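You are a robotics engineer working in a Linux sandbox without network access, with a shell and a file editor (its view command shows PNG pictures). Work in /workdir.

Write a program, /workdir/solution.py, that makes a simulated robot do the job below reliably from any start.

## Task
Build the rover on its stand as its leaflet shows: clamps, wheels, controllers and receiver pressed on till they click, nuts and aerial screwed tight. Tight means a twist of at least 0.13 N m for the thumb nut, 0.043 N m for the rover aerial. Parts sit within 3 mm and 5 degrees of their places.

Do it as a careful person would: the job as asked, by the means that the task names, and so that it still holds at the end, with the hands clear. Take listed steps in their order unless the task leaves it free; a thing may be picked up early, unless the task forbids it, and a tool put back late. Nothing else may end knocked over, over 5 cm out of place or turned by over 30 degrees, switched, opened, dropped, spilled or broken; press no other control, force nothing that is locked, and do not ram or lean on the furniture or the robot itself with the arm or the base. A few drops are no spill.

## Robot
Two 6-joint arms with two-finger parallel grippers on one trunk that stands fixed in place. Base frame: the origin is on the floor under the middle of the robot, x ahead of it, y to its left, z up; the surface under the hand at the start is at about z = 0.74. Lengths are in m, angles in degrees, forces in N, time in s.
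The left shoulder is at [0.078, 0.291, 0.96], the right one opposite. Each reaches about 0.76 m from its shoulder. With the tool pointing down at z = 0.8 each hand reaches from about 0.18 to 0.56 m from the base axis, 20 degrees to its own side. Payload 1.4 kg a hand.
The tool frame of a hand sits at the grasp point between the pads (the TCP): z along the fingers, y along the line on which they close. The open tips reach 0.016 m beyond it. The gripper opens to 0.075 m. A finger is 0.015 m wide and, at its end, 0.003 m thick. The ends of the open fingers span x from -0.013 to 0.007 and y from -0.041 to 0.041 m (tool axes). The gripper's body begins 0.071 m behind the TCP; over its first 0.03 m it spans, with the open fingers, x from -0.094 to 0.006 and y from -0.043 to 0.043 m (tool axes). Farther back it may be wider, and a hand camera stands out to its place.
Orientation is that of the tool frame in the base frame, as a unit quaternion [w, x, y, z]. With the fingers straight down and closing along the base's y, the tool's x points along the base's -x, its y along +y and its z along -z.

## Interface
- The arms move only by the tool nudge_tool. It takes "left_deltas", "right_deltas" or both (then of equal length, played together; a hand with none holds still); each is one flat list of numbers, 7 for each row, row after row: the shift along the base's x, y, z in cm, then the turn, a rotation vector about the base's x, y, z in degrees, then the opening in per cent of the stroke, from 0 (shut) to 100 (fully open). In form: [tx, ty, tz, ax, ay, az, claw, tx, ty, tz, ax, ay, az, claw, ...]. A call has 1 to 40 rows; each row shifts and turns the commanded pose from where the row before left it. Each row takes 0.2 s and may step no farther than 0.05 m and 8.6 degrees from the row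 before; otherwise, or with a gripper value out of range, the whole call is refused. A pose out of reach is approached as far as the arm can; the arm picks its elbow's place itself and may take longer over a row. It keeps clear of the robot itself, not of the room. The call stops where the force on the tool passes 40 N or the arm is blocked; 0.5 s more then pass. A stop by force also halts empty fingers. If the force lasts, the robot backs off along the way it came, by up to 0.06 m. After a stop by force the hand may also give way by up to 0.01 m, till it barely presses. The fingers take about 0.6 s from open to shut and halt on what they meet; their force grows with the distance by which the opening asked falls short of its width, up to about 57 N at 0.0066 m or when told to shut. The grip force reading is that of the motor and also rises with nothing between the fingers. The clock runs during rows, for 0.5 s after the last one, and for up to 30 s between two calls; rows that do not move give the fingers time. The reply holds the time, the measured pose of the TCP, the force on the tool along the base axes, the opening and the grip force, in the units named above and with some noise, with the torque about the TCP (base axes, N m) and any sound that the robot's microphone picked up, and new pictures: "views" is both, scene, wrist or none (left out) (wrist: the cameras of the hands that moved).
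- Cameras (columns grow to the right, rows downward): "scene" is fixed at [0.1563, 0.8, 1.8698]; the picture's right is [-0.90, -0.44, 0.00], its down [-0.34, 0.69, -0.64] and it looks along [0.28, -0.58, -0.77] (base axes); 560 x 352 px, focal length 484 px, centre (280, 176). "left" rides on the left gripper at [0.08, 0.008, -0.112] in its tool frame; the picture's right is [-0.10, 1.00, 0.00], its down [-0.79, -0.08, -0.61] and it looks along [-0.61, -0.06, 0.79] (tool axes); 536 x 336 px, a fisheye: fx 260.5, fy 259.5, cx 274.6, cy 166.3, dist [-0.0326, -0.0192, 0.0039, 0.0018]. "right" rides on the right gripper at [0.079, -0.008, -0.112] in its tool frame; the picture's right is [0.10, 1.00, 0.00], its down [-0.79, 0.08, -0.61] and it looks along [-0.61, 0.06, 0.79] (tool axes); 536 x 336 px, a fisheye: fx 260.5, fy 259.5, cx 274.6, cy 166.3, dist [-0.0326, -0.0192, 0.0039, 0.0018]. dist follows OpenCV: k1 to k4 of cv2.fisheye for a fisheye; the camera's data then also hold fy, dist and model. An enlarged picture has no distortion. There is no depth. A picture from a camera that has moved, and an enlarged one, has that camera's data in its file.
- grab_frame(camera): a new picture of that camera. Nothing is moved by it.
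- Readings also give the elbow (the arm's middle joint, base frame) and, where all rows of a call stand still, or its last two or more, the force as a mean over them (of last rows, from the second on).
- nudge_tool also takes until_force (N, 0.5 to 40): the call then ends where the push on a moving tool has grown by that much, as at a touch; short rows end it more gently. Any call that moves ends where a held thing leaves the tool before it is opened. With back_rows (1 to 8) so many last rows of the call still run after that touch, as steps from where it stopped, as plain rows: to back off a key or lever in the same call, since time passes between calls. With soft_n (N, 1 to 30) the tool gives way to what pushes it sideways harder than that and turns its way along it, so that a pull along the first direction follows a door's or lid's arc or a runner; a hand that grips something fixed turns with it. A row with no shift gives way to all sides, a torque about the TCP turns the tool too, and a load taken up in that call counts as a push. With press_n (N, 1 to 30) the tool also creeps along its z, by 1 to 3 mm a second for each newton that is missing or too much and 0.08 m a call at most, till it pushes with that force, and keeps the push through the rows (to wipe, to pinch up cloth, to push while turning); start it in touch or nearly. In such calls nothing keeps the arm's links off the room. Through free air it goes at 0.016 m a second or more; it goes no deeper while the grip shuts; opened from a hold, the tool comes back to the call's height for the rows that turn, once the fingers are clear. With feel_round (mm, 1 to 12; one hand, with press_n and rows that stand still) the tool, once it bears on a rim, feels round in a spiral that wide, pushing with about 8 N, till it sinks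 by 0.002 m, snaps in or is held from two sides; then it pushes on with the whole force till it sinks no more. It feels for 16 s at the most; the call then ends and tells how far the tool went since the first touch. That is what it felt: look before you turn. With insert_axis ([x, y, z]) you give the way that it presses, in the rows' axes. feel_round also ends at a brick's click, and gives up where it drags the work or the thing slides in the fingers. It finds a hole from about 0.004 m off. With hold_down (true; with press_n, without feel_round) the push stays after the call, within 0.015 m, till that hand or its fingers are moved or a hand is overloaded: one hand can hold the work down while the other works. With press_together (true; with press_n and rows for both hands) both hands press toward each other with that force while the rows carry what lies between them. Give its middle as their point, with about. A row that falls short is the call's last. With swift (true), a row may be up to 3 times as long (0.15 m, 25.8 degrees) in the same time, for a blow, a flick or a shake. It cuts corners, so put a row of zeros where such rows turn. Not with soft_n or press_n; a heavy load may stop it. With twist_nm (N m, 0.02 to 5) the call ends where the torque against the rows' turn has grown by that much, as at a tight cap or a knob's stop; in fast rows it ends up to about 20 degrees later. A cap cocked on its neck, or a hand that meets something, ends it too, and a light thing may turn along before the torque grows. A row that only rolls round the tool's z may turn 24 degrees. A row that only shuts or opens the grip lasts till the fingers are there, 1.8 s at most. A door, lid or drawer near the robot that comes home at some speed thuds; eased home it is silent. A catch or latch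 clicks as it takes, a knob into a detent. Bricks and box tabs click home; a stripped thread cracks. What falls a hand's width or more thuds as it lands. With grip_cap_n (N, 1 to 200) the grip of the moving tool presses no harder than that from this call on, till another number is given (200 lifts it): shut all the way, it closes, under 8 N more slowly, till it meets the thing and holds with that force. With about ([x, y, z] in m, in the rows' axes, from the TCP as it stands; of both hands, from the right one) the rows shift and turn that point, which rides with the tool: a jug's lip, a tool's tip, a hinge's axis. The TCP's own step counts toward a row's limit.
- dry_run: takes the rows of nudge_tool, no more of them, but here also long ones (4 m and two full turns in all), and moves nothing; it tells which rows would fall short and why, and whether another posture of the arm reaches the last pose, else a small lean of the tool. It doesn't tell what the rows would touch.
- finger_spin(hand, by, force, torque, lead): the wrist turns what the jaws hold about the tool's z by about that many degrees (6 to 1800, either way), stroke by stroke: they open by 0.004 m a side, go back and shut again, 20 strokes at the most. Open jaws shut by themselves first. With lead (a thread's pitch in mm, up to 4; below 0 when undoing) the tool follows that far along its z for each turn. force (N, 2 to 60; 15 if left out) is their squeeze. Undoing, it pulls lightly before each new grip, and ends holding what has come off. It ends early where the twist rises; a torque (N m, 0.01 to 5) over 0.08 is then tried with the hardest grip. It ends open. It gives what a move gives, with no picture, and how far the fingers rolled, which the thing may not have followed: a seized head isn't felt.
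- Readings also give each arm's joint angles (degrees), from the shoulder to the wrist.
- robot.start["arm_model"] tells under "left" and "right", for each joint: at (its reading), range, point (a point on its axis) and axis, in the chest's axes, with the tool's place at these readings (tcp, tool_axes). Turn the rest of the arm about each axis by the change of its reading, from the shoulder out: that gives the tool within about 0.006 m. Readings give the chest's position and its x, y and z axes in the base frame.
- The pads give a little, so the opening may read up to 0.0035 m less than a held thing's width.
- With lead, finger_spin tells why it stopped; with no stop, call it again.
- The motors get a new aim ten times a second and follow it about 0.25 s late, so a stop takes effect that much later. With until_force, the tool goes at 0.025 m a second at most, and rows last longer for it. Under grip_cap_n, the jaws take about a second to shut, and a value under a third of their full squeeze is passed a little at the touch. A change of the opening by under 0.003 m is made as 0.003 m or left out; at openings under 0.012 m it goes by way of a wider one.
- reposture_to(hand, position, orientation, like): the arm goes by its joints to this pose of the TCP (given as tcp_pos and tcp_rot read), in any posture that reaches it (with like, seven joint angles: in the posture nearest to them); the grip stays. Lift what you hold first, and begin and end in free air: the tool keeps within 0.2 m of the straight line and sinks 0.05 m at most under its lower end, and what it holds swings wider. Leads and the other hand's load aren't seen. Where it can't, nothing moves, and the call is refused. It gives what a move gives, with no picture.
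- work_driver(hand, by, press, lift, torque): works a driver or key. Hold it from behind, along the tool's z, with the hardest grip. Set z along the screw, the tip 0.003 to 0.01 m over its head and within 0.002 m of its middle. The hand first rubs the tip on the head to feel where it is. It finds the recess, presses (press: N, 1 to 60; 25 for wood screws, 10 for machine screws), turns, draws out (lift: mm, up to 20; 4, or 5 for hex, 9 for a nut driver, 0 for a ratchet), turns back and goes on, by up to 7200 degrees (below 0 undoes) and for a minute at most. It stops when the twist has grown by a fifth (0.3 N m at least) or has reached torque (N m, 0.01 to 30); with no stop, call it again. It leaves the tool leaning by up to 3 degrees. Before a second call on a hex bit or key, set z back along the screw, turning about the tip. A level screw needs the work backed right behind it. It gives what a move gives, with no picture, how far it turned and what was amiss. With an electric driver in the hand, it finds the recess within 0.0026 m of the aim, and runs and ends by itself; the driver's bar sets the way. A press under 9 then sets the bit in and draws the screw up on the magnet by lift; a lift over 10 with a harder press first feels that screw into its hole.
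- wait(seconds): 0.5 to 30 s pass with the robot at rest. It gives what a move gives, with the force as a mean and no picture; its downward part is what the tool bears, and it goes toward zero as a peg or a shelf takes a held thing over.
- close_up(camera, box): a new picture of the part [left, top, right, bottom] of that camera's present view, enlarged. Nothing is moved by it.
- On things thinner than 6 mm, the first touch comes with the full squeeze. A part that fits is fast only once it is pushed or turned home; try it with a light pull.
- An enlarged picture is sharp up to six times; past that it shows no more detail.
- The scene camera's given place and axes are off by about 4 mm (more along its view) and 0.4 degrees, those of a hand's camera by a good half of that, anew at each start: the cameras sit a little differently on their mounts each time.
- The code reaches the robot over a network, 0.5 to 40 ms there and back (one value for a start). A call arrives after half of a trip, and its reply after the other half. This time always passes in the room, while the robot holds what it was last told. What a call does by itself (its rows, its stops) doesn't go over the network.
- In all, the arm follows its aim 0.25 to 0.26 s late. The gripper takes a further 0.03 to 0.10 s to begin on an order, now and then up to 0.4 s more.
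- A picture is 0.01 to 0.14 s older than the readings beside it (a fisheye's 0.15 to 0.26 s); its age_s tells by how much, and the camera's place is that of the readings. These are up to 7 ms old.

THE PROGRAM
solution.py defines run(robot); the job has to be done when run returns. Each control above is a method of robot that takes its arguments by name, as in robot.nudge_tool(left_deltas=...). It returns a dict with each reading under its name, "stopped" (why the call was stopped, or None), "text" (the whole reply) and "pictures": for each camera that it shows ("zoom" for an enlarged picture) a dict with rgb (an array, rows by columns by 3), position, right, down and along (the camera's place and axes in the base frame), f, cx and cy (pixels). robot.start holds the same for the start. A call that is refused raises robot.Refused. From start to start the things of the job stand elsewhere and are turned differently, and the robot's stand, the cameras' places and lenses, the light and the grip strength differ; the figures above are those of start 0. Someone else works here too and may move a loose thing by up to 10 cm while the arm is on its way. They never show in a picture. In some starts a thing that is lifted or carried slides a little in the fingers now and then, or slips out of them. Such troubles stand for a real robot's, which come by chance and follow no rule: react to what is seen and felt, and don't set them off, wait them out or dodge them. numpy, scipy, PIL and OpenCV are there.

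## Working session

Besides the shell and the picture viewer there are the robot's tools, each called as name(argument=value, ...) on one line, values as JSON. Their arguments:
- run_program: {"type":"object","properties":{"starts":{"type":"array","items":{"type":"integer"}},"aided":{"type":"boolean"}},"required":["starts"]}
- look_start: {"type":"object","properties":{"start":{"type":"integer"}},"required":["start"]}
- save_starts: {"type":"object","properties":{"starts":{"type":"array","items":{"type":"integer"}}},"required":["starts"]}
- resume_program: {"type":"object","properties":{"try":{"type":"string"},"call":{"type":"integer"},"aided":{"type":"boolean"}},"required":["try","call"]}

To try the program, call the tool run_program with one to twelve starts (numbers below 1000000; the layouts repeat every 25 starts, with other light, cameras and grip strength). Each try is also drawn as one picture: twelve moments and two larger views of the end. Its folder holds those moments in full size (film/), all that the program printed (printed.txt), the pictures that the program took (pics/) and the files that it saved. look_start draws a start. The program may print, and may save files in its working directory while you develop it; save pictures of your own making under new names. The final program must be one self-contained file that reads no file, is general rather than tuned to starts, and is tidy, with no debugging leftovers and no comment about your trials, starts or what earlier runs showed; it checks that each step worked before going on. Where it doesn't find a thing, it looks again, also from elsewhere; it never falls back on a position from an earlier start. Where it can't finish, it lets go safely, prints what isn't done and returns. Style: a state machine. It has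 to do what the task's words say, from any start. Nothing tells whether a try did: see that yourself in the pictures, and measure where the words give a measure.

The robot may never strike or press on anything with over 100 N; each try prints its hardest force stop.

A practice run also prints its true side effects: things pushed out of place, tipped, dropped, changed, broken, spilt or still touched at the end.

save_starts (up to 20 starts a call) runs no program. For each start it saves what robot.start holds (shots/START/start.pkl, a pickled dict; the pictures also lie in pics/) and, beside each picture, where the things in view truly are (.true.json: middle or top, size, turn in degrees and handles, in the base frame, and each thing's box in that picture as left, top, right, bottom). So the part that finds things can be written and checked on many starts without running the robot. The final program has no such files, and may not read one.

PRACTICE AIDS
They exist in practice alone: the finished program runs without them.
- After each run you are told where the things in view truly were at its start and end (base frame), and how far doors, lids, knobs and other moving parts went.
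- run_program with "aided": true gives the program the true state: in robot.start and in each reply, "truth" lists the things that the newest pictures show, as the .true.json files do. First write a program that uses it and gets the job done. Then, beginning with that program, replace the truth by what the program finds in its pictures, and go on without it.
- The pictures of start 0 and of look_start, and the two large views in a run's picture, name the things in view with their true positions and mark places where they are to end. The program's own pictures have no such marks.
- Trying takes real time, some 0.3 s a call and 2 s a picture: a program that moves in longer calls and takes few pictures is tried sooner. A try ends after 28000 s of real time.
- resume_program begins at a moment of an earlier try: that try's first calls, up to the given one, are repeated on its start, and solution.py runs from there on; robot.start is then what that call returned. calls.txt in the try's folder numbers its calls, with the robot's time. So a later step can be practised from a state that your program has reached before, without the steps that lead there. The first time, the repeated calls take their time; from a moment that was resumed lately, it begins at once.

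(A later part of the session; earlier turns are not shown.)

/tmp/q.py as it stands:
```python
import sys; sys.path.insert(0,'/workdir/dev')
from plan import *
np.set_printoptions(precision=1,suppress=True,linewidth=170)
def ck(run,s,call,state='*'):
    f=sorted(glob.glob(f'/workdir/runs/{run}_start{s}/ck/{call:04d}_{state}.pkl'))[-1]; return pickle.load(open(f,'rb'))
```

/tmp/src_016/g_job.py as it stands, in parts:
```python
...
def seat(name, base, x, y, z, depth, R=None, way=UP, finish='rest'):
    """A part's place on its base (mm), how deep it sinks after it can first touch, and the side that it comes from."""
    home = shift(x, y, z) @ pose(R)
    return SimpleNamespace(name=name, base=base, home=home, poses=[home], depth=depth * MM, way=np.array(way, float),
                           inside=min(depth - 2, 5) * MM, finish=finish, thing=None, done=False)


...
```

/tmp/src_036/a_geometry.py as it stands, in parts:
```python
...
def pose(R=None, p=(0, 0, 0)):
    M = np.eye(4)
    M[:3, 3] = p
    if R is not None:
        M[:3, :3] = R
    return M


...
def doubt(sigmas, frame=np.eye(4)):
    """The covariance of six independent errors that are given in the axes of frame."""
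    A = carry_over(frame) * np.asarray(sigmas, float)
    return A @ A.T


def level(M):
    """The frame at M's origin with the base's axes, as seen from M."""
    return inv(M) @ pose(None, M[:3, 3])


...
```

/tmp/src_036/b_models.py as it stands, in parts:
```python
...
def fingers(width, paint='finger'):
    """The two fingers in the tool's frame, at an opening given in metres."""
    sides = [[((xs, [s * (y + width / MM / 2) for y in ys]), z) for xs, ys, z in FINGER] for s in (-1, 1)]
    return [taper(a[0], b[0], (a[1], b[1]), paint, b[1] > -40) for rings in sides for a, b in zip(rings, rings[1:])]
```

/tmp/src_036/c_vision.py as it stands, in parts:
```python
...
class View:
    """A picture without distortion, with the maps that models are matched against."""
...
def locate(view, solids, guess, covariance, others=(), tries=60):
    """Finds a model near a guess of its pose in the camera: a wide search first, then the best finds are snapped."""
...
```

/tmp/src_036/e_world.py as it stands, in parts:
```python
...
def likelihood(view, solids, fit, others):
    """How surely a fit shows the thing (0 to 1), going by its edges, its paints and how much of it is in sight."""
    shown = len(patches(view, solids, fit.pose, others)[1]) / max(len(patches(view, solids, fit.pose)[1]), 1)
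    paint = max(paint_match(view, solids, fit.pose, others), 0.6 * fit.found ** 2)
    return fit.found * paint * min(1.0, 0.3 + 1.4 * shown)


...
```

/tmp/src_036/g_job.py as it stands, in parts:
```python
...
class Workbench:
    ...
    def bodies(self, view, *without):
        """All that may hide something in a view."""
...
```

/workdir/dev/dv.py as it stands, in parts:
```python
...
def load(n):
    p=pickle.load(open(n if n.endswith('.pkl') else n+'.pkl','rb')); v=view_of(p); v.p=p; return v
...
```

```bash
cd /workdir; sed -n '/def feel_load/,/def draw_back/p' src/h_skills.py; cat src/c_vision.py
```

```text
    def feel_load(self, view):
        """Takes from a hand's view how its part sits in the fingers: as it was gripped, unless it has plainly slid."""
        arm, thing = view.arm, view.arm.load
        if self.in_sight(arm, arm.pose, thing) < 0.15:
            return
        at, pitch = inv(thing.gripped) @ pose(None, PAD), 1 if thing.name in THREADS else 3
        best = self.sight(thing, view, arm.pose @ thing.gripped, doubt([0.7, pitch, 0.7, 1, 0.5, 1], at), 15)
        for sigmas, tries, below, gain in (([1.2, 6, 1.2, 2.5, 0.7, 2.5], 20, 0.85, 0.04), ([2, 10, 2, 4, 1, 4], 50, 0.45, 0.06)):
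            if best[1] < below:
                slid = self.sight(thing, view, thing.pose, doubt(sigmas, at), tries)
                far = np.linalg.norm(gap(thing.pose @ at, slid[0] @ at)[3:]) > 2.5 * sigmas[3]
                if slid[1] > max(best[1] + gain + 0.15 * far, 0.36):
                    best, thing.gripped = slid, inv(arm.pose) @ slid[0]
        if best[1] > 0.28:
            thing.put(best[0], arm)

    def draw_back(self, arm, opening):
from b_models import *  #dev


# ---------------------------------------------------------------- seeing

HUES = {'red': (0, 14, 0.27, 0.45), 'orange': (23, 7, 0.48, 0.6), 'wood': (32, 10, 0.15, 0.25),
        'brass': (48, 12, 0.18, 0.3), 'yellow': (48, 10, 0.3, 0.5), 'blue': (216, 16, 0.18, 0.3)}
PAINTS = list(HUES) + ['dark', 'black', 'white']
DIRECTIONS = 8


def ramp(x, low, high):
    return np.clip((x - low) / (high - low), 0, 1)


def camera_pose(picture):
    u, _, w = np.linalg.svd(np.array([picture['right'], picture['down'], picture['along']], float).T)
    return pose(u @ w, picture['position'])


def table_colour(rgb):
    """The colour of the bare table: that of the bright and nearly grey part of a picture."""
    pixels = rgb[::4, ::4].reshape(-1, 3).astype(float) + 1
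    greyish = pixels[pixels.min(1) > 0.62 * pixels.max(1)]
    pixels = greyish if len(greyish) > 50 else pixels
    level = pixels.sum(1)
    return np.median(pixels[level >= 0.7 * np.percentile(level, 85)], axis=0)


class View:
    """A picture without distortion, with the maps that models are matched against."""

    def __init__(self, rgb, f, centre, place, grey=None):
        self.rgb, self.f, self.centre, self.pose = np.asarray(rgb), f, np.array(centre, float), place
        self.size = np.array(self.rgb.shape[1::-1])
        self.smooth = cv2.GaussianBlur(self.rgb.astype(np.float32), (0, 0), 0.8)
        self.tone = np.sqrt(self.smooth + 4)
        self.grey = table_colour(self.rgb) if grey is None else grey
        self.layers = {}

    def pixel(self, points):
        return self.f * points[..., :2] / np.maximum(points[..., 2:], 1e-3) + self.centre

    def ray(self, uv):
        xy = (np.asarray(uv, float) - self.centre) / self.f
        return np.concatenate([xy, np.ones_like(xy[..., :1])], -1)

    def inside(self, uv, margin=4):
        return (uv > margin).all(-1) & (uv < self.size - 1 - margin).all(-1)

    def crop(self, uv, half):
        low = np.maximum(uv - half, 0).astype(int)
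        u, v = (slice(a, int(b + half) + 1) for a, b in zip(low, uv))
        return View(self.rgb[v, u], self.f, self.centre - low, self.pose, self.grey)

    def ground(self, uv, height):
        """Where the rays of pixels meet a level plane."""
        rays = self.ray(uv) @ self.pose[:3, :3].T
        return self.pose[:3, 3] + rays * (height - self.pose[2, 3]) / np.minimum(rays[..., 2:], -1e-3)

    def paints(self):
        """For each paint, how much each pixel looks like it (0 to 1)."""
        if 'paints' not in self.layers:
            hue, sat, val = cv2.split(cv2.cvtColor(self.smooth / self.grey.astype(np.float32), cv2.COLOR_RGB2HSV))
            maps = [ramp(np.abs(wrap(hue - h)), 1.6 * w, 0.8 * w) * ramp(sat, pale, full) * ramp(val, 0.1, 0.2)
                    for h, w, pale, full in HUES.values()]
            plain = ramp(sat, 0.55, 0.35)
            maps += [ramp(val, 0.8, 0.6) * plain, ramp(val, 0.7, 0.45) * plain, ramp(val, 0.8, 1) * ramp(sat, 0.3, 0.15)]
            self.layers['paints'] = np.array(maps, np.float32)
        return self.layers['paints']

    def busy(self):
        """Where the picture is not the bare table."""
        if 'busy' not in self.layers:
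            small = cv2.resize(self.rgb, None, fx=0.125, fy=0.125, interpolation=cv2.INTER_AREA)
            ground = cv2.resize(cv2.medianBlur(small, 41), tuple(self.size)).astype(np.float32) + 5
            ratio = (self.smooth + 5) / ground
            self.layers['busy'] = (ratio.max(2) > 1.2) | (ratio.min(2) < 0.66) | (np.ptp(ratio, axis=2) > 0.17)
        return self.layers['busy']

    def maps(self, cell):
        """Edge strength by direction, then the paints, all shrunk to cells of that many pixels."""
        if cell not in self.layers:
            def shrink(image):
                return cv2.resize(image, None, fx=1 / cell, fy=1 / cell, interpolation=cv2.INTER_AREA)
            tone = cv2.GaussianBlur(self.tone, (0, 0), 0.25 * cell + 0.3)
            gx, gy = cv2.Sobel(tone, -1, 1, 0) / 4, cv2.Sobel(tone, -1, 0, 1) / 4
            xx, xy, yy = (gx * gx).sum(2), (gx * gy).sum(2), (gy * gy).sum(2)
            angles = np.arange(DIRECTIONS) * np.pi / DIRECTIONS
            power = [xx * np.cos(a) ** 2 + yy * np.sin(a) ** 2 + xy * np.sin(2 * a) for a in angles]
            edges = [(2 * p - xx - yy) / (xx + yy + 0.2) for p in power]
            edges = [cv2.GaussianBlur(shrink(np.maximum(e, -0.3).astype(np.float32)), (0, 0), 0.7) for e in edges]
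            self.layers[cell] = np.array(edges + [shrink(p) for p in self.paints()])
        return self.layers[cell]


def view_of(picture):
    return View(picture['rgb'], picture['f'], (picture['cx'], picture['cy']), camera_pose(picture))


def cast(bodies, rays):
    """Depth, normal and paint where camera rays (z = 1) first meet bodies: (solids, pose in the camera)."""
    depth, normal, paint = np.full(len(rays), 9.0), np.zeros((len(rays), 3)), np.full(len(rays), '', 'U8')
    unit = rays / np.linalg.norm(rays, axis=1)[:, None]
    for solids, M in bodies:
        eye, local = inv(M)[:3, 3], rays @ M[:3, :3]
        for s in solids:
            c = move(M, s.centre)
            near = np.nonzero(c @ c - (unit @ c) ** 2 < s.radius ** 2)[0]
            if len(near):
                slope = local[near] @ s.normals.T
                t = (s.offsets - s.normals @ eye) / np.where(np.abs(slope) < 1e-12, 1e-12, slope)
                enter = np.where(slope < 0, t, -np.inf)
                face, first = enter.argmax(1), enter.max(1)
                hit = (first < np.where(slope >= 0, t, np.inf).min(1)) & (first > 0) & (first < depth[near] - 1e-6)
                k = near[hit]
                depth[k], normal[k], paint[k] = first[hit], s.normals[face[hit]] @ M[:3, :3].T, s.paint
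    return depth, normal, paint


def across(view, M, points, tangents):
    """The pixels of edge points and the unit normals of their edges in the picture."""
    uv = view.pixel(move(M, points))
    along = view.pixel(move(M, points + 1e-4 * tangents)) - uv
    return uv, along[:, ::-1] * (1, -1) / (np.linalg.norm(along, axis=1)[:, None] + 1e-12)


def outline(view, solids, M, others=(), count=500):
    """Points on the model's visible edges and the edges' directions, in the model's frame."""
    eye = inv(M)[:3, 3]
    ends = []
    for s in solids:
        if s.seen:
            front = s.normals @ eye > s.offsets
            one, two = front[s.edges[:, 2]], front[s.edges[:, 3]]
            ends.append(s.corners[s.edges[(one != two) | (one & s.sharp), :2]])
    A, B = np.vstack(ends).transpose(1, 0, 2)
    length = np.clip(np.linalg.norm(view.pixel(move(M, B)) - view.pixel(move(M, A)), axis=1), 1e-6, 1000)
    total = np.cumsum(length)
    marks = np.arange(0.5, total[-1], max(3.0, total[-1] / (12 * count)))
    e = np.searchsorted(total, marks)
    points = B[e] + ((total[e] - marks) / length[e])[:, None] * (A - B)[e]
    tangents = (B - A)[e] / np.linalg.norm((B - A)[e], axis=1)[:, None]
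    uv, normal = across(view, M, points, tangents)
    z = move(M, points)[:, 2]
    keep = np.nonzero(view.inside(uv) & (z > 0.02))[0]
    keep = keep[np.linspace(0, len(keep) - 1, min(len(keep), 3 * count)).astype(int)]
    points, tangents, uv, normal, z = points[keep], tangents[keep], uv[keep], normal[keep], z[keep]
    hits = cast([(solids, M), *others], view.ray(np.vstack([uv, uv - normal, uv + normal])))
    depth, facing, paint = (a.reshape((3, len(points)) + a.shape[1:]) for a in hits)
    differ = ((np.abs(depth[1] - depth[2]) > 12 * z / view.f) | ((facing[1] * facing[2]).sum(1) < 0.85)
              | (paint[1] != paint[2]))
    keep = (depth[0] > z - 0.2 * MM) & differ & (paint[1:] != 'finger').all(0)
    return points[keep], tangents[keep]


def patches(view, solids, M, others=(), count=150):
    """Points spread over the model's visible painted faces (in its frame), and the number of their paint."""
    uv = view.pixel(move(M, np.vstack([s.corners for s in solids])))
    low, high = np.clip(uv.min(0), 0, view.size), np.clip(uv.max(0), 0, view.size)
    step = max(np.sqrt(np.prod(high - low) / (2.5 * count)), 1.0)
    grid = np.stack(np.meshgrid(*[np.arange(a, b + 1, step) for a, b in zip(low, high)]), -1).reshape(-1, 2)
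    rays = view.ray(grid)
    depth, _, paint = cast([(solids, M)], rays)
    keep = np.isin(paint, PAINTS) & (depth < cast(others, rays)[0])
    return move(inv(M), rays[keep] * depth[keep, None]), np.array([PAINTS.index(p) for p in paint[keep]], int)


def paint_match(view, solids, M, others=()):
    """How well the picture has the model's paints where the model is (0 to 1); small patches count extra."""
    points, paint = patches(view, solids, M, others, 400)
    if len(points) < 5:
        return 0.0
    u, v = np.clip(np.round(view.pixel(move(M, points))), 0, view.size - 1).astype(int).T
    return float(np.average(view.paints()[paint, v, u], weights=np.bincount(paint)[paint] ** -0.6))


def favours(view, solids, one, two, others=()):
    """How much better the picture's paints suit a model at the pose one than at the pose two (-1 to 1), going by
    the pixels in which the two differ."""
    corners = np.vstack([move(M, s.corners) for s in solids for M in (one, two)])
    uv, size = view.pixel(corners), corners[:, 2].mean() / view.f
    low, high = np.clip(uv.min(0), 0, view.size - 1), np.clip(uv.max(0), 0, view.size - 1)
    step = max(0.6 * MM / size, 1.0)
    grid = np.stack(np.meshgrid(*[np.arange(a, b + 1e-3, step) for a, b in zip(low, high)]), -1).reshape(-1, 2)
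    (near, _, first), (far, _, second) = (cast([(solids, M)], view.ray(grid)) for M in (one, two))
    differ = (first != second) & (np.minimum(near, far) < cast(others, view.ray(grid))[0])
    u, v = np.round(grid[differ]).astype(int).T
    votes = sum((2 * layer[v, u] - 1) @ (1.0 * (first[differ] == paint) - (second[differ] == paint))
                for paint, layer in zip(PAINTS, view.paints()))
    return float(np.clip(votes / (differ.sum() + 8 * (MM / size / step) ** 2), -1, 1))


def spokes(view, M):
    """How well a wheel's visible face bears out the pose M (-1 to 1): the outer one has spokes, the inner one is plain."""
    eye = inv(M)[:3, 3]
    uv = view.pixel(move(M, np.array([rz(a) @ (11, 0, 9.9 * np.sign(eye[2])) for a in range(0, 360, 4)]) * MM))
    u, v = np.clip(np.round(uv), 0, view.size - 1).astype(int).T
    seen, light = (view.paints()[PAINTS.index('yellow'), v, u] > 0.3) & view.inside(uv), np.log(view.smooth[v, u].sum(1) + 10)
    seen &= np.roll(seen, 2)
    if seen.mean() < 0.4 or abs(eye[2]) < 0.25 * np.linalg.norm(eye):
        return 0.0
    return float(np.sign(eye[2]) * np.clip((np.percentile(np.abs(light - np.roll(light, 2))[seen], 80) - 0.125) / 0.1, -0.7, 0.7))


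def find_edges(view, uv, normal, reach):
    """The offset along each normal to the likeliest edge within reach (pixels), and that edge's strength."""
    steps = np.arange(-np.ceil(reach) - 2, np.ceil(reach) + 2.5)
    along = normal[:, ::-1] * (1, -1)
    grid = (uv[:, None, None] + normal[:, None, None] * steps[:, None, None]
            + along[:, None, None] * np.arange(-3, 3.1, 1.5)[:, None])
    profile = cv2.remap(view.tone, grid.reshape(len(uv), -1, 2).astype(np.float32), None, cv2.INTER_LINEAR,
                        borderMode=cv2.BORDER_REPLICATE).reshape(grid.shape[:3] + (3,)).mean(2)
    g = np.linalg.norm(profile[:, 2:] - profile[:, :-2], axis=2)
    peak = (g[:, 1:-1] >= g[:, :-2]) & (g[:, 1:-1] >= g[:, 2:])
    k = (peak * np.minimum(g[:, 1:-1], 1.5) * np.exp(-(steps[2:-2] / reach) ** 2)).argmax(1)
    i = np.arange(len(uv))
    a, b, c = g[i, k], g[i, k + 1], g[i, k + 2]
    return steps[k + 2] + np.clip(0.5 * (a - c) / np.minimum(a - 2 * b + c, -1e-6), -1, 1), b * peak[i, k]


class Fit:
    """A model's pose in the camera, what the edges tell about it, and the share of them that was found."""

    def __init__(self, M, information=None, found=0.0, surprise=0.0):
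        self.pose, self.information, self.found, self.surprise = M, information, found, surprise

    def merit(self):
        return self.found - 0.004 * self.surprise


def snap(view, solids, M, guess, covariance, others=(), reaches=(6, 5, 4, 3, 3, 2, 2)):
    """Pulls a model from the pose M onto the picture's edges, held by the guess and its covariance."""
    prior = np.linalg.inv(covariance)
    for i, reach in enumerate(reaches):
        if i in (0, len(reaches) - 3):
            points, tangents = outline(view, solids, M, others)
            if len(points) < 12:
                return Fit(M)
        uv, normal = across(view, M, points, tangents)
        offset, strength = find_edges(view, uv, normal, reach)
        p = move(M, points)
        slope = np.c_[normal, -(normal * p[:, :2]).sum(1) / p[:, 2]] @ M[:3, :3] * (view.f / p[:, 2:])
        J = np.c_[np.cross(points, slope) * np.pi / 180, slope * MM]
        noise = np.hypot(0.4, 0.12 * MM * view.f / p[:, 2]) * np.sqrt(max(1.0, len(p) / 80))
        weight = np.minimum(strength / 0.6, 1) ** 2 / (1 + (2.5 * offset / reach) ** 2) ** 2 / noise ** 2
        information = J.T @ (J * weight[:, None])
        away = six_numbers(inv(guess) @ M)
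        M = M @ small_pose(np.linalg.solve(information + prior, J.T @ (weight * offset) - prior @ away))
    close = np.abs(offset) < np.maximum(1.0, 0.25 * MM * view.f / p[:, 2])
    return Fit(M, information, float(np.mean(close & (strength > 0.25))), float(away @ prior @ away))


def slide(view, M, edges, faces, cell, reach):
    """The best shift (pixels) within reach of a model's edges and paints over the picture, and its score."""
    maps = view.maps(cell)
    uv, normal = across(view, M, *edges)
    direction = np.round(np.arctan2(normal[:, 1], normal[:, 0]) / np.pi * DIRECTIONS).astype(int) % DIRECTIONS
    layer = np.r_[direction, DIRECTIONS + faces[1]]
    weight = np.r_[np.full(len(uv), 1 / max(len(uv), 1)), np.full(len(faces[1]), 0.4 / max(len(faces[1]), 1))]
    u, v = np.round((np.vstack([uv, view.pixel(move(M, faces[0]))]) + 0.5) / cell - 0.5).astype(int).T
    steps = np.arange(-int(reach / cell) - 1, int(reach / cell) + 2)
    rows = np.clip(v[:, None] + steps, 0, maps.shape[1] - 1)
    columns = np.clip(u[:, None] + steps, 0, maps.shape[2] - 1)
    score = np.tensordot(weight, maps[layer[:, None, None], rows[:, :, None], columns[:, None, :]], 1)
    score -= 0.04 * (steps[:, None] ** 2 + steps ** 2) / steps[-1] ** 2
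    j, i = np.unravel_index(score.argmax(), score.shape)
    return np.array([steps[i], steps[j]]) * cell, score[j, i]


def locate(view, solids, guess, covariance, others=(), tries=60):
    """Finds a model near a guess of its pose in the camera: a wide search first, then the best finds are snapped."""
    edges = outline(view, solids, guess, others, 150)
    if len(edges[0]) < 12:
        return Fit(guess)
    faces = patches(view, solids, guess, others, 80)
    middle = edges[0].mean(0)
    draws = np.random.default_rng(0).multivariate_normal(np.zeros(6), covariance, tries, method='eigh')
    poses = [guess] + [guess @ small_pose(x) for x in draws]
    home = view.pixel(move(guess, middle))
    reach = 2.6 * np.std([view.pixel(move(M, middle)) - home for M in poses], axis=0).max() + 4
    cell = int(np.clip(reach / 14, 2, 6))

    def centred(M, target):
        p = move(M, middle)
        return pose(None, view.ray(target) * p[2] - p) @ M

    finds = []
    for M in poses:
        step, score = slide(view, centred(M, home), edges, faces, cell, reach)
        finds.append((score, centred(M, home + step)))
    finds.sort(key=lambda f: -f[0])
    reaches = (3 * cell + 2, 2 * cell + 2, 2 * cell, 5, 4, 3, 3, 2, 2)
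    best = max((snap(view, solids, M, guess, covariance, others, reaches) for _, M in finds[:5]), key=Fit.merit)
    return max([best, snap(view, solids, best.pose, guess, covariance, others)], key=Fit.merit)
```

```bash
cd /workdir; cat > /tmp/t11.py <<'EOF'
exec(open('/tmp/q.py').read())
import time
w=ck('036',110,340,'check'); seat=w.seat; thing=seat.thing
for n in ('0341','0343','0358','0360','0373'):
    t=pickle.load(open(f'/workdir/runs/036_start110/tr/{n}_clamp.pkl','rb')); c=pickle.load(open(f'/workdir/runs/036_start110/tr/{n}_chassis.pkl','rb'))
    v=View(t['rgb'],t['f'],t['centre'],t['pose']); seen=t['pose']@c['fit']
    others=w.bodies(v,thing)+[(fingers(round(t['width'],4)),t['tool'])]
    guess=seen@thing.local
    for sig,tries in (([8,8,8,5,5,5],60),([16,16,8,6,6,5],60),([16,16,8,6,6,5],150),([20,20,10,7,7,5],200)):
        t0=time.time(); fit=locate(v,thing.solids,inv(v.pose)@guess,doubt(sig,level(guess)),others,tries)
        M=inv(seen)@v.pose@fit.pose
        print(n,sig,tries,round(fit.found,2),round(likelihood(v,thing.solids,fit,others),2),(M-seat.home)[:3,3]/MM,round(np.degrees(np.arccos(M[2,2]))),round(time.time()-t0,1))
EOF
python /tmp/t11.py
```

```text
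0341 [8, 8, 8, 5, 5, 5] 60 0.63 0.57 [ 6.6 -1.9  8.7] 20 1.7
0341 [16, 16, 8, 6, 6, 5] 60 0.65 0.59 [ 6.  -1.9  8.6] 22 1.3
0341 [16, 16, 8, 6, 6, 5] 150 0.65 0.53 [ 2.5 -0.9  7. ] 37 1.5
0341 [20, 20, 10, 7, 7, 5] 200 0.79 0.78 [41.  -4.9  2.3] 12 2.2
0343 [8, 8, 8, 5, 5, 5] 60 0.6 0.47 [3.  1.2 4.3] 9 1.3
0343 [16, 16, 8, 6, 6, 5] 60 0.67 0.55 [ 6.9  3.8 -0.5] 12 0.6
0343 [16, 16, 8, 6, 6, 5] 150 0.8 0.79 [ 2.2 -0.7  7. ] 39 1.9
0343 [20, 20, 10, 7, 7, 5] 200 0.81 0.79 [ 2.2 -0.8  7.1] 39 2.9
0358 [8, 8, 8, 5, 5, 5] 60 0.82 0.69 [ 9.7  1.2 -6.6] 5 1.6
0358 [16, 16, 8, 6, 6, 5] 60 0.75 0.54 [ 5.9  0.5 -1.7] 8 1.3
0358 [16, 16, 8, 6, 6, 5] 150 0.76 0.55 [ 5.7  0.4 -1.4] 8 1.5
0358 [20, 20, 10, 7, 7, 5] 200 0.85 0.83 [ 1.8 -0.1  6.9] 44 1.7
0360 [8, 8, 8, 5, 5, 5] 60 0.76 0.6 [ 8.4  6.3 -4.6] 7 1.4
0360 [16, 16, 8, 6, 6, 5] 60 0.72 0.5 [3.5 3.4 1.5] 9 0.6
0360 [16, 16, 8, 6, 6, 5] 150 0.83 0.8 [ 1.7 -0.2  7.1] 44 0.9
0360 [20, 20, 10, 7, 7, 5] 200 0.83 0.81 [ 1.7 -0.2  7. ] 44 1.6
0373 [8, 8, 8, 5, 5, 5] 60 0.58 0.47 [ 0.4 -5.7 13.5] 5 1.1
0373 [16, 16, 8, 6, 6, 5] 60 0.73 0.72 [10.   9.  -5.8] 27 1.2
0373 [16, 16, 8, 6, 6, 5] 150 0.74 0.73 [10.   4.8 -4.4] 27 1.0
0373 [20, 20, 10, 7, 7, 5] 200 0.76 0.75 [ 9.9  4.  -3.9] 27 1.5
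```

```bash
cd /workdir; for s in 113 114 118 123; do echo == $s; grep -B14 -A6 TROUBLE runs/036_start$s/log.txt | cut -c1-150; done; grep -l CRASH runs/036*/log.txt
```

```text
== 113
[495 865s]    MISFIT battery [-0.2  -0.04  1.28] 0.08 0.79
[495 865s] STATE accept 10 battery
[495 865s] STATE choose 10 battery
[495 865s] STATE plan 11 deck
[495 865s]    ROUTE right 52.0 staged 1.56 [ 605.02 -600.5   740.02]
[495 865s] STATE inspect 11 deck
[497 874s]   see deck found 0.69 sure 0.64 surprise 1.1 moved [-0.42 -0.05  0.06  1.01 -0.55 -0.34]
[497 874s]    evidence deck 0.0 1.0
[497 874s] STATE plan 11 deck
[497 874s]    ROUTE right 52.0 staged 1.63 [ 606.03 -601.05  739.66]
[497 874s] STATE take 11 deck
[500 880s]   see deck found 0.7 sure 0.63 surprise 0.9 moved [-0.29 -0.07 -0.15 -1.16 -0.71 -0.35]
[500 880s]    evidence deck 1.0 0.94
[506 888s]    grip 1.1 for 52.0 [-0.83 -1.18 -0.02  2.6  -2.39  3.09]
[506 888s] TROUBLE the fingers missed the deck 
[506 888s] STATE recover 11 deck
[508 891s] STATE plan 11 deck
[508 891s]    ROUTE right 52.0 staged 2.13 [ 604.87 -601.76  739.65]
[508 891s] STATE inspect 11 deck
[511 897s]   see deck found 0.19 sure 0.06 surprise 14.6 moved [ -0.19  -0.23  -6.2    5.55 -14.45   3.23]
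[511 897s]   see deck found 0.34 sure 0.23 surprise 23.9 moved [  4.01  14.64   3.69  20.72 -31.76   7.01]
== 114
[985 1796s]    ROUTE left 34.2  0.74 [522.23 154.49 740.45]
[985 1796s] STATE take 16 receiver
[988 1800s]   see receiver found 1.0 sure 0.91 surprise 1.8 moved [-0.01  0.32 -0.01  0.47  1.64  0.82]
[988 1800s]    evidence receiver 2.5 1.0
[990 1804s]    grip 32.5 for 34.2 [ 0.04  0.07 -0.07 -0.04 -0.57  0.31]
[993 1806s]   see receiver found 0.83 sure 0.59 surprise 0.7 moved [0.02 0.12 0.   0.21 0.12 0.64]
[993 1806s]   see receiver found 0.87 sure 0.62 surprise 3.3 moved [0.86 0.07 0.16 0.25 4.05 2.57]
[993 1806s] STATE fit 16 receiver
[995 1813s]   see receiver found 0.69 sure 0.43 surprise 9.8 moved [ 0.13  1.02 -0.57 -2.6   0.01  0.64]
[995 1813s]   see receiver found 0.75 sure 0.46 surprise 5.5 moved [ 0.16  1.34 -1.1  -5.42  0.34  1.61]
[995 1813s]   see receiver found 0.8 sure 0.63 surprise 10.8 moved [ 0.3  26.15 -0.07 -2.9  -0.42 -5.94]
[995 1813s]   see chassis found 0.57 sure 0.0 surprise 2.8 moved [-0.54 -0.89  0.39  1.3   0.38 -0.09]
[995 1813s]   see deck found 0.6 sure 0.51 surprise 7.0 moved [-0.02  0.04  0.38 -0.6   0.66 -0.02]
[995 1813s]    aim 27.08 [-3.49  1.    0.  ] room 29.7 4.54
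[995 1813s] TROUBLE the receiver sits badly in the fingers 
[995 1813s] STATE recover 16 receiver
[998 1823s]   see receiver found 0.82 sure 0.76 surprise 7.6 moved [ 2.93 -0.23 -0.17  0.54 -1.16 -0.63]
[998 1823s]   see receiver found 0.79 sure 0.73 surprise 2.6 moved [ 3.07 -0.18 -0.09  0.68 -1.76 -1.03]
[1003 1831s] STATE plan 16 receiver
[1003 1831s]    ROUTE left 34.2  1.75 [522.59 159.59 742.85]
[1003 1831s] STATE inspect 16 receiver
== 118
[1069 2010s]    ROUTE right 34.2  0.75 [401.18  61.37 740.23]
[1069 2010s] STATE take 16 receiver
[1072 2013s]   see receiver found 1.0 sure 0.6 surprise 1.4 moved [ 0.39  0.05  0.21 -0.73 -0.21  0.8 ]
[1072 2013s]    evidence receiver 2.5 0.29
[1076 2018s]    grip 32.7 for 34.2 [-0.09  0.08  0.14 -1.51 -0.06 -0.14]
[1079 2021s]   see receiver found 0.98 sure 0.6 surprise 4.2 moved [-0.24  0.29 -0.13 -0.88 -1.23  1.24]
[1079 2021s]   see receiver found 0.98 sure 0.6 surprise 1.0 moved [-0.27  0.29 -0.14 -0.93 -1.38  1.32]
[1079 2021s] STATE fit 16 receiver
[1081 2026s]   see receiver found 0.69 sure 0.43 surprise 4.1 moved [ 0.06 -0.18 -0.12 -1.52 -0.14  1.06]
[1081 2026s]   see receiver found 0.69 sure 0.42 surprise 0.8 moved [-0.08 -0.39  0.06 -0.64 -0.59  0.1 ]
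[1081 2026s]   see receiver found 0.83 sure 0.69 surprise 10.4 moved [ 0.31 27.13  0.69 -2.99 -0.43 -5.27]
[1081 2026s]   see chassis found 0.58 sure 0.0 surprise 4.3 moved [ 0.25 -0.72  1.25  0.5  -0.03  0.25]
[1081 2026s]   see deck found 0.6 sure 0.51 surprise 4.7 moved [-0.    0.09 -0.18 -0.5  -0.5  -0.1 ]
[1081 2026s]    aim 26.44 [-5.    2.01  0.  ] room 26.2 4.05
[1081 2026s] TROUBLE the receiver sits badly in the fingers 
[1081 2026s] STATE recover 16 receiver
[1084 2033s]   see receiver found 0.86 sure 0.76 surprise 5.6 moved [-0.88  0.35  0.05  0.62  1.88 -0.53]
[1084 2033s]   see receiver found 0.86 sure 0.8 surprise 1.4 moved [-1.61  0.51  0.01  0.78  2.01 -0.81]
[1089 2041s] STATE plan 16 receiver
[1089 2041s]    ROUTE left 34.2  1.04 [396.28  58.93 742.41]
[1089 2041s] STATE inspect 16 receiver
== 123
[204 439s]   see motor found 0.86 sure 0.4 surprise 0.5 moved [-0.3  -0.05 -0.28  0.08  0.04  0.42]
[204 439s]   see motor found 0.85 sure 0.4 surprise 0.2 moved [-0.38 -0.11 -0.31  0.01 -0.19  0.52]
[204 439s]   see motor found 0.84 sure 0.4 surprise 0.1 moved [-0.24 -0.33 -0.32  0.14  0.26  0.32]
[204 439s] STATE fit 1 motor
[207 446s]   see motor found 0.78 sure 0.33 surprise 0.8 moved [-0.26 -0.23 -0.19  0.4   0.46  0.01]
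[207 446s]   see motor found 0.79 sure 0.32 surprise 1.5 moved [-0.02 -1.09 -0.77  0.48  0.98 -0.73]
[207 446s]   see motor found 0.78 sure 0.33 surprise 0.7 moved [ 0.34 -1.47 -0.54  0.38  0.8  -0.56]
[207 446s]   see chassis found 0.42 sure 0.0 surprise 8.8 moved [-1.16  0.07  0.04  3.04 -0.7   6.95]
[207 446s]    aim 40.42 [-4.53 -3.43  0.  ] room 19.75 4.3
[210 451s]   see motor found 0.78 sure 0.32 surprise 1.8 moved [-0.14  0.09 -0.27 -0.25  1.07  0.25]
[210 451s]   see motor found 0.78 sure 0.33 surprise 1.3 moved [-0.09 -1.14  0.13 -0.37 -0.38  0.71]
[210 451s]   see motor found 0.78 sure 0.31 surprise 0.8 moved [ 0.45  0.65 -0.07 -0.58  1.83 -0.25]
[210 451s]   see chassis found 0.31 sure 0.0 surprise 6.8 moved [-0.43 -0.5   0.04  1.91  4.09  5.97]
[210 451s]    aim 20.12 [-1.5  -1.11  0.  ] room 20.19 4.86
[210 451s] TROUBLE the seat of the motor cannot be seen 
[210 451s] STATE recover 1 motor
[214 461s]   see motor found 0.89 sure 0.41 surprise 0.7 moved [-0.25  0.06 -0.04  0.06  0.42  0.59]
[214 461s]   see motor found 0.89 sure 0.42 surprise 0.3 moved [-0.06 -0.13  0.18  0.16 -0.4   0.24]
[214 461s]   see motor found 0.89 sure 0.41 surprise 0.2 moved [-0.09 -0.18  0.19  0.14 -0.43  0.26]
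[219 470s] STATE plan 1 motor
[219 470s]    ROUTE right 5.0  1.09 [ 485.83 -158.02  748.94]
```

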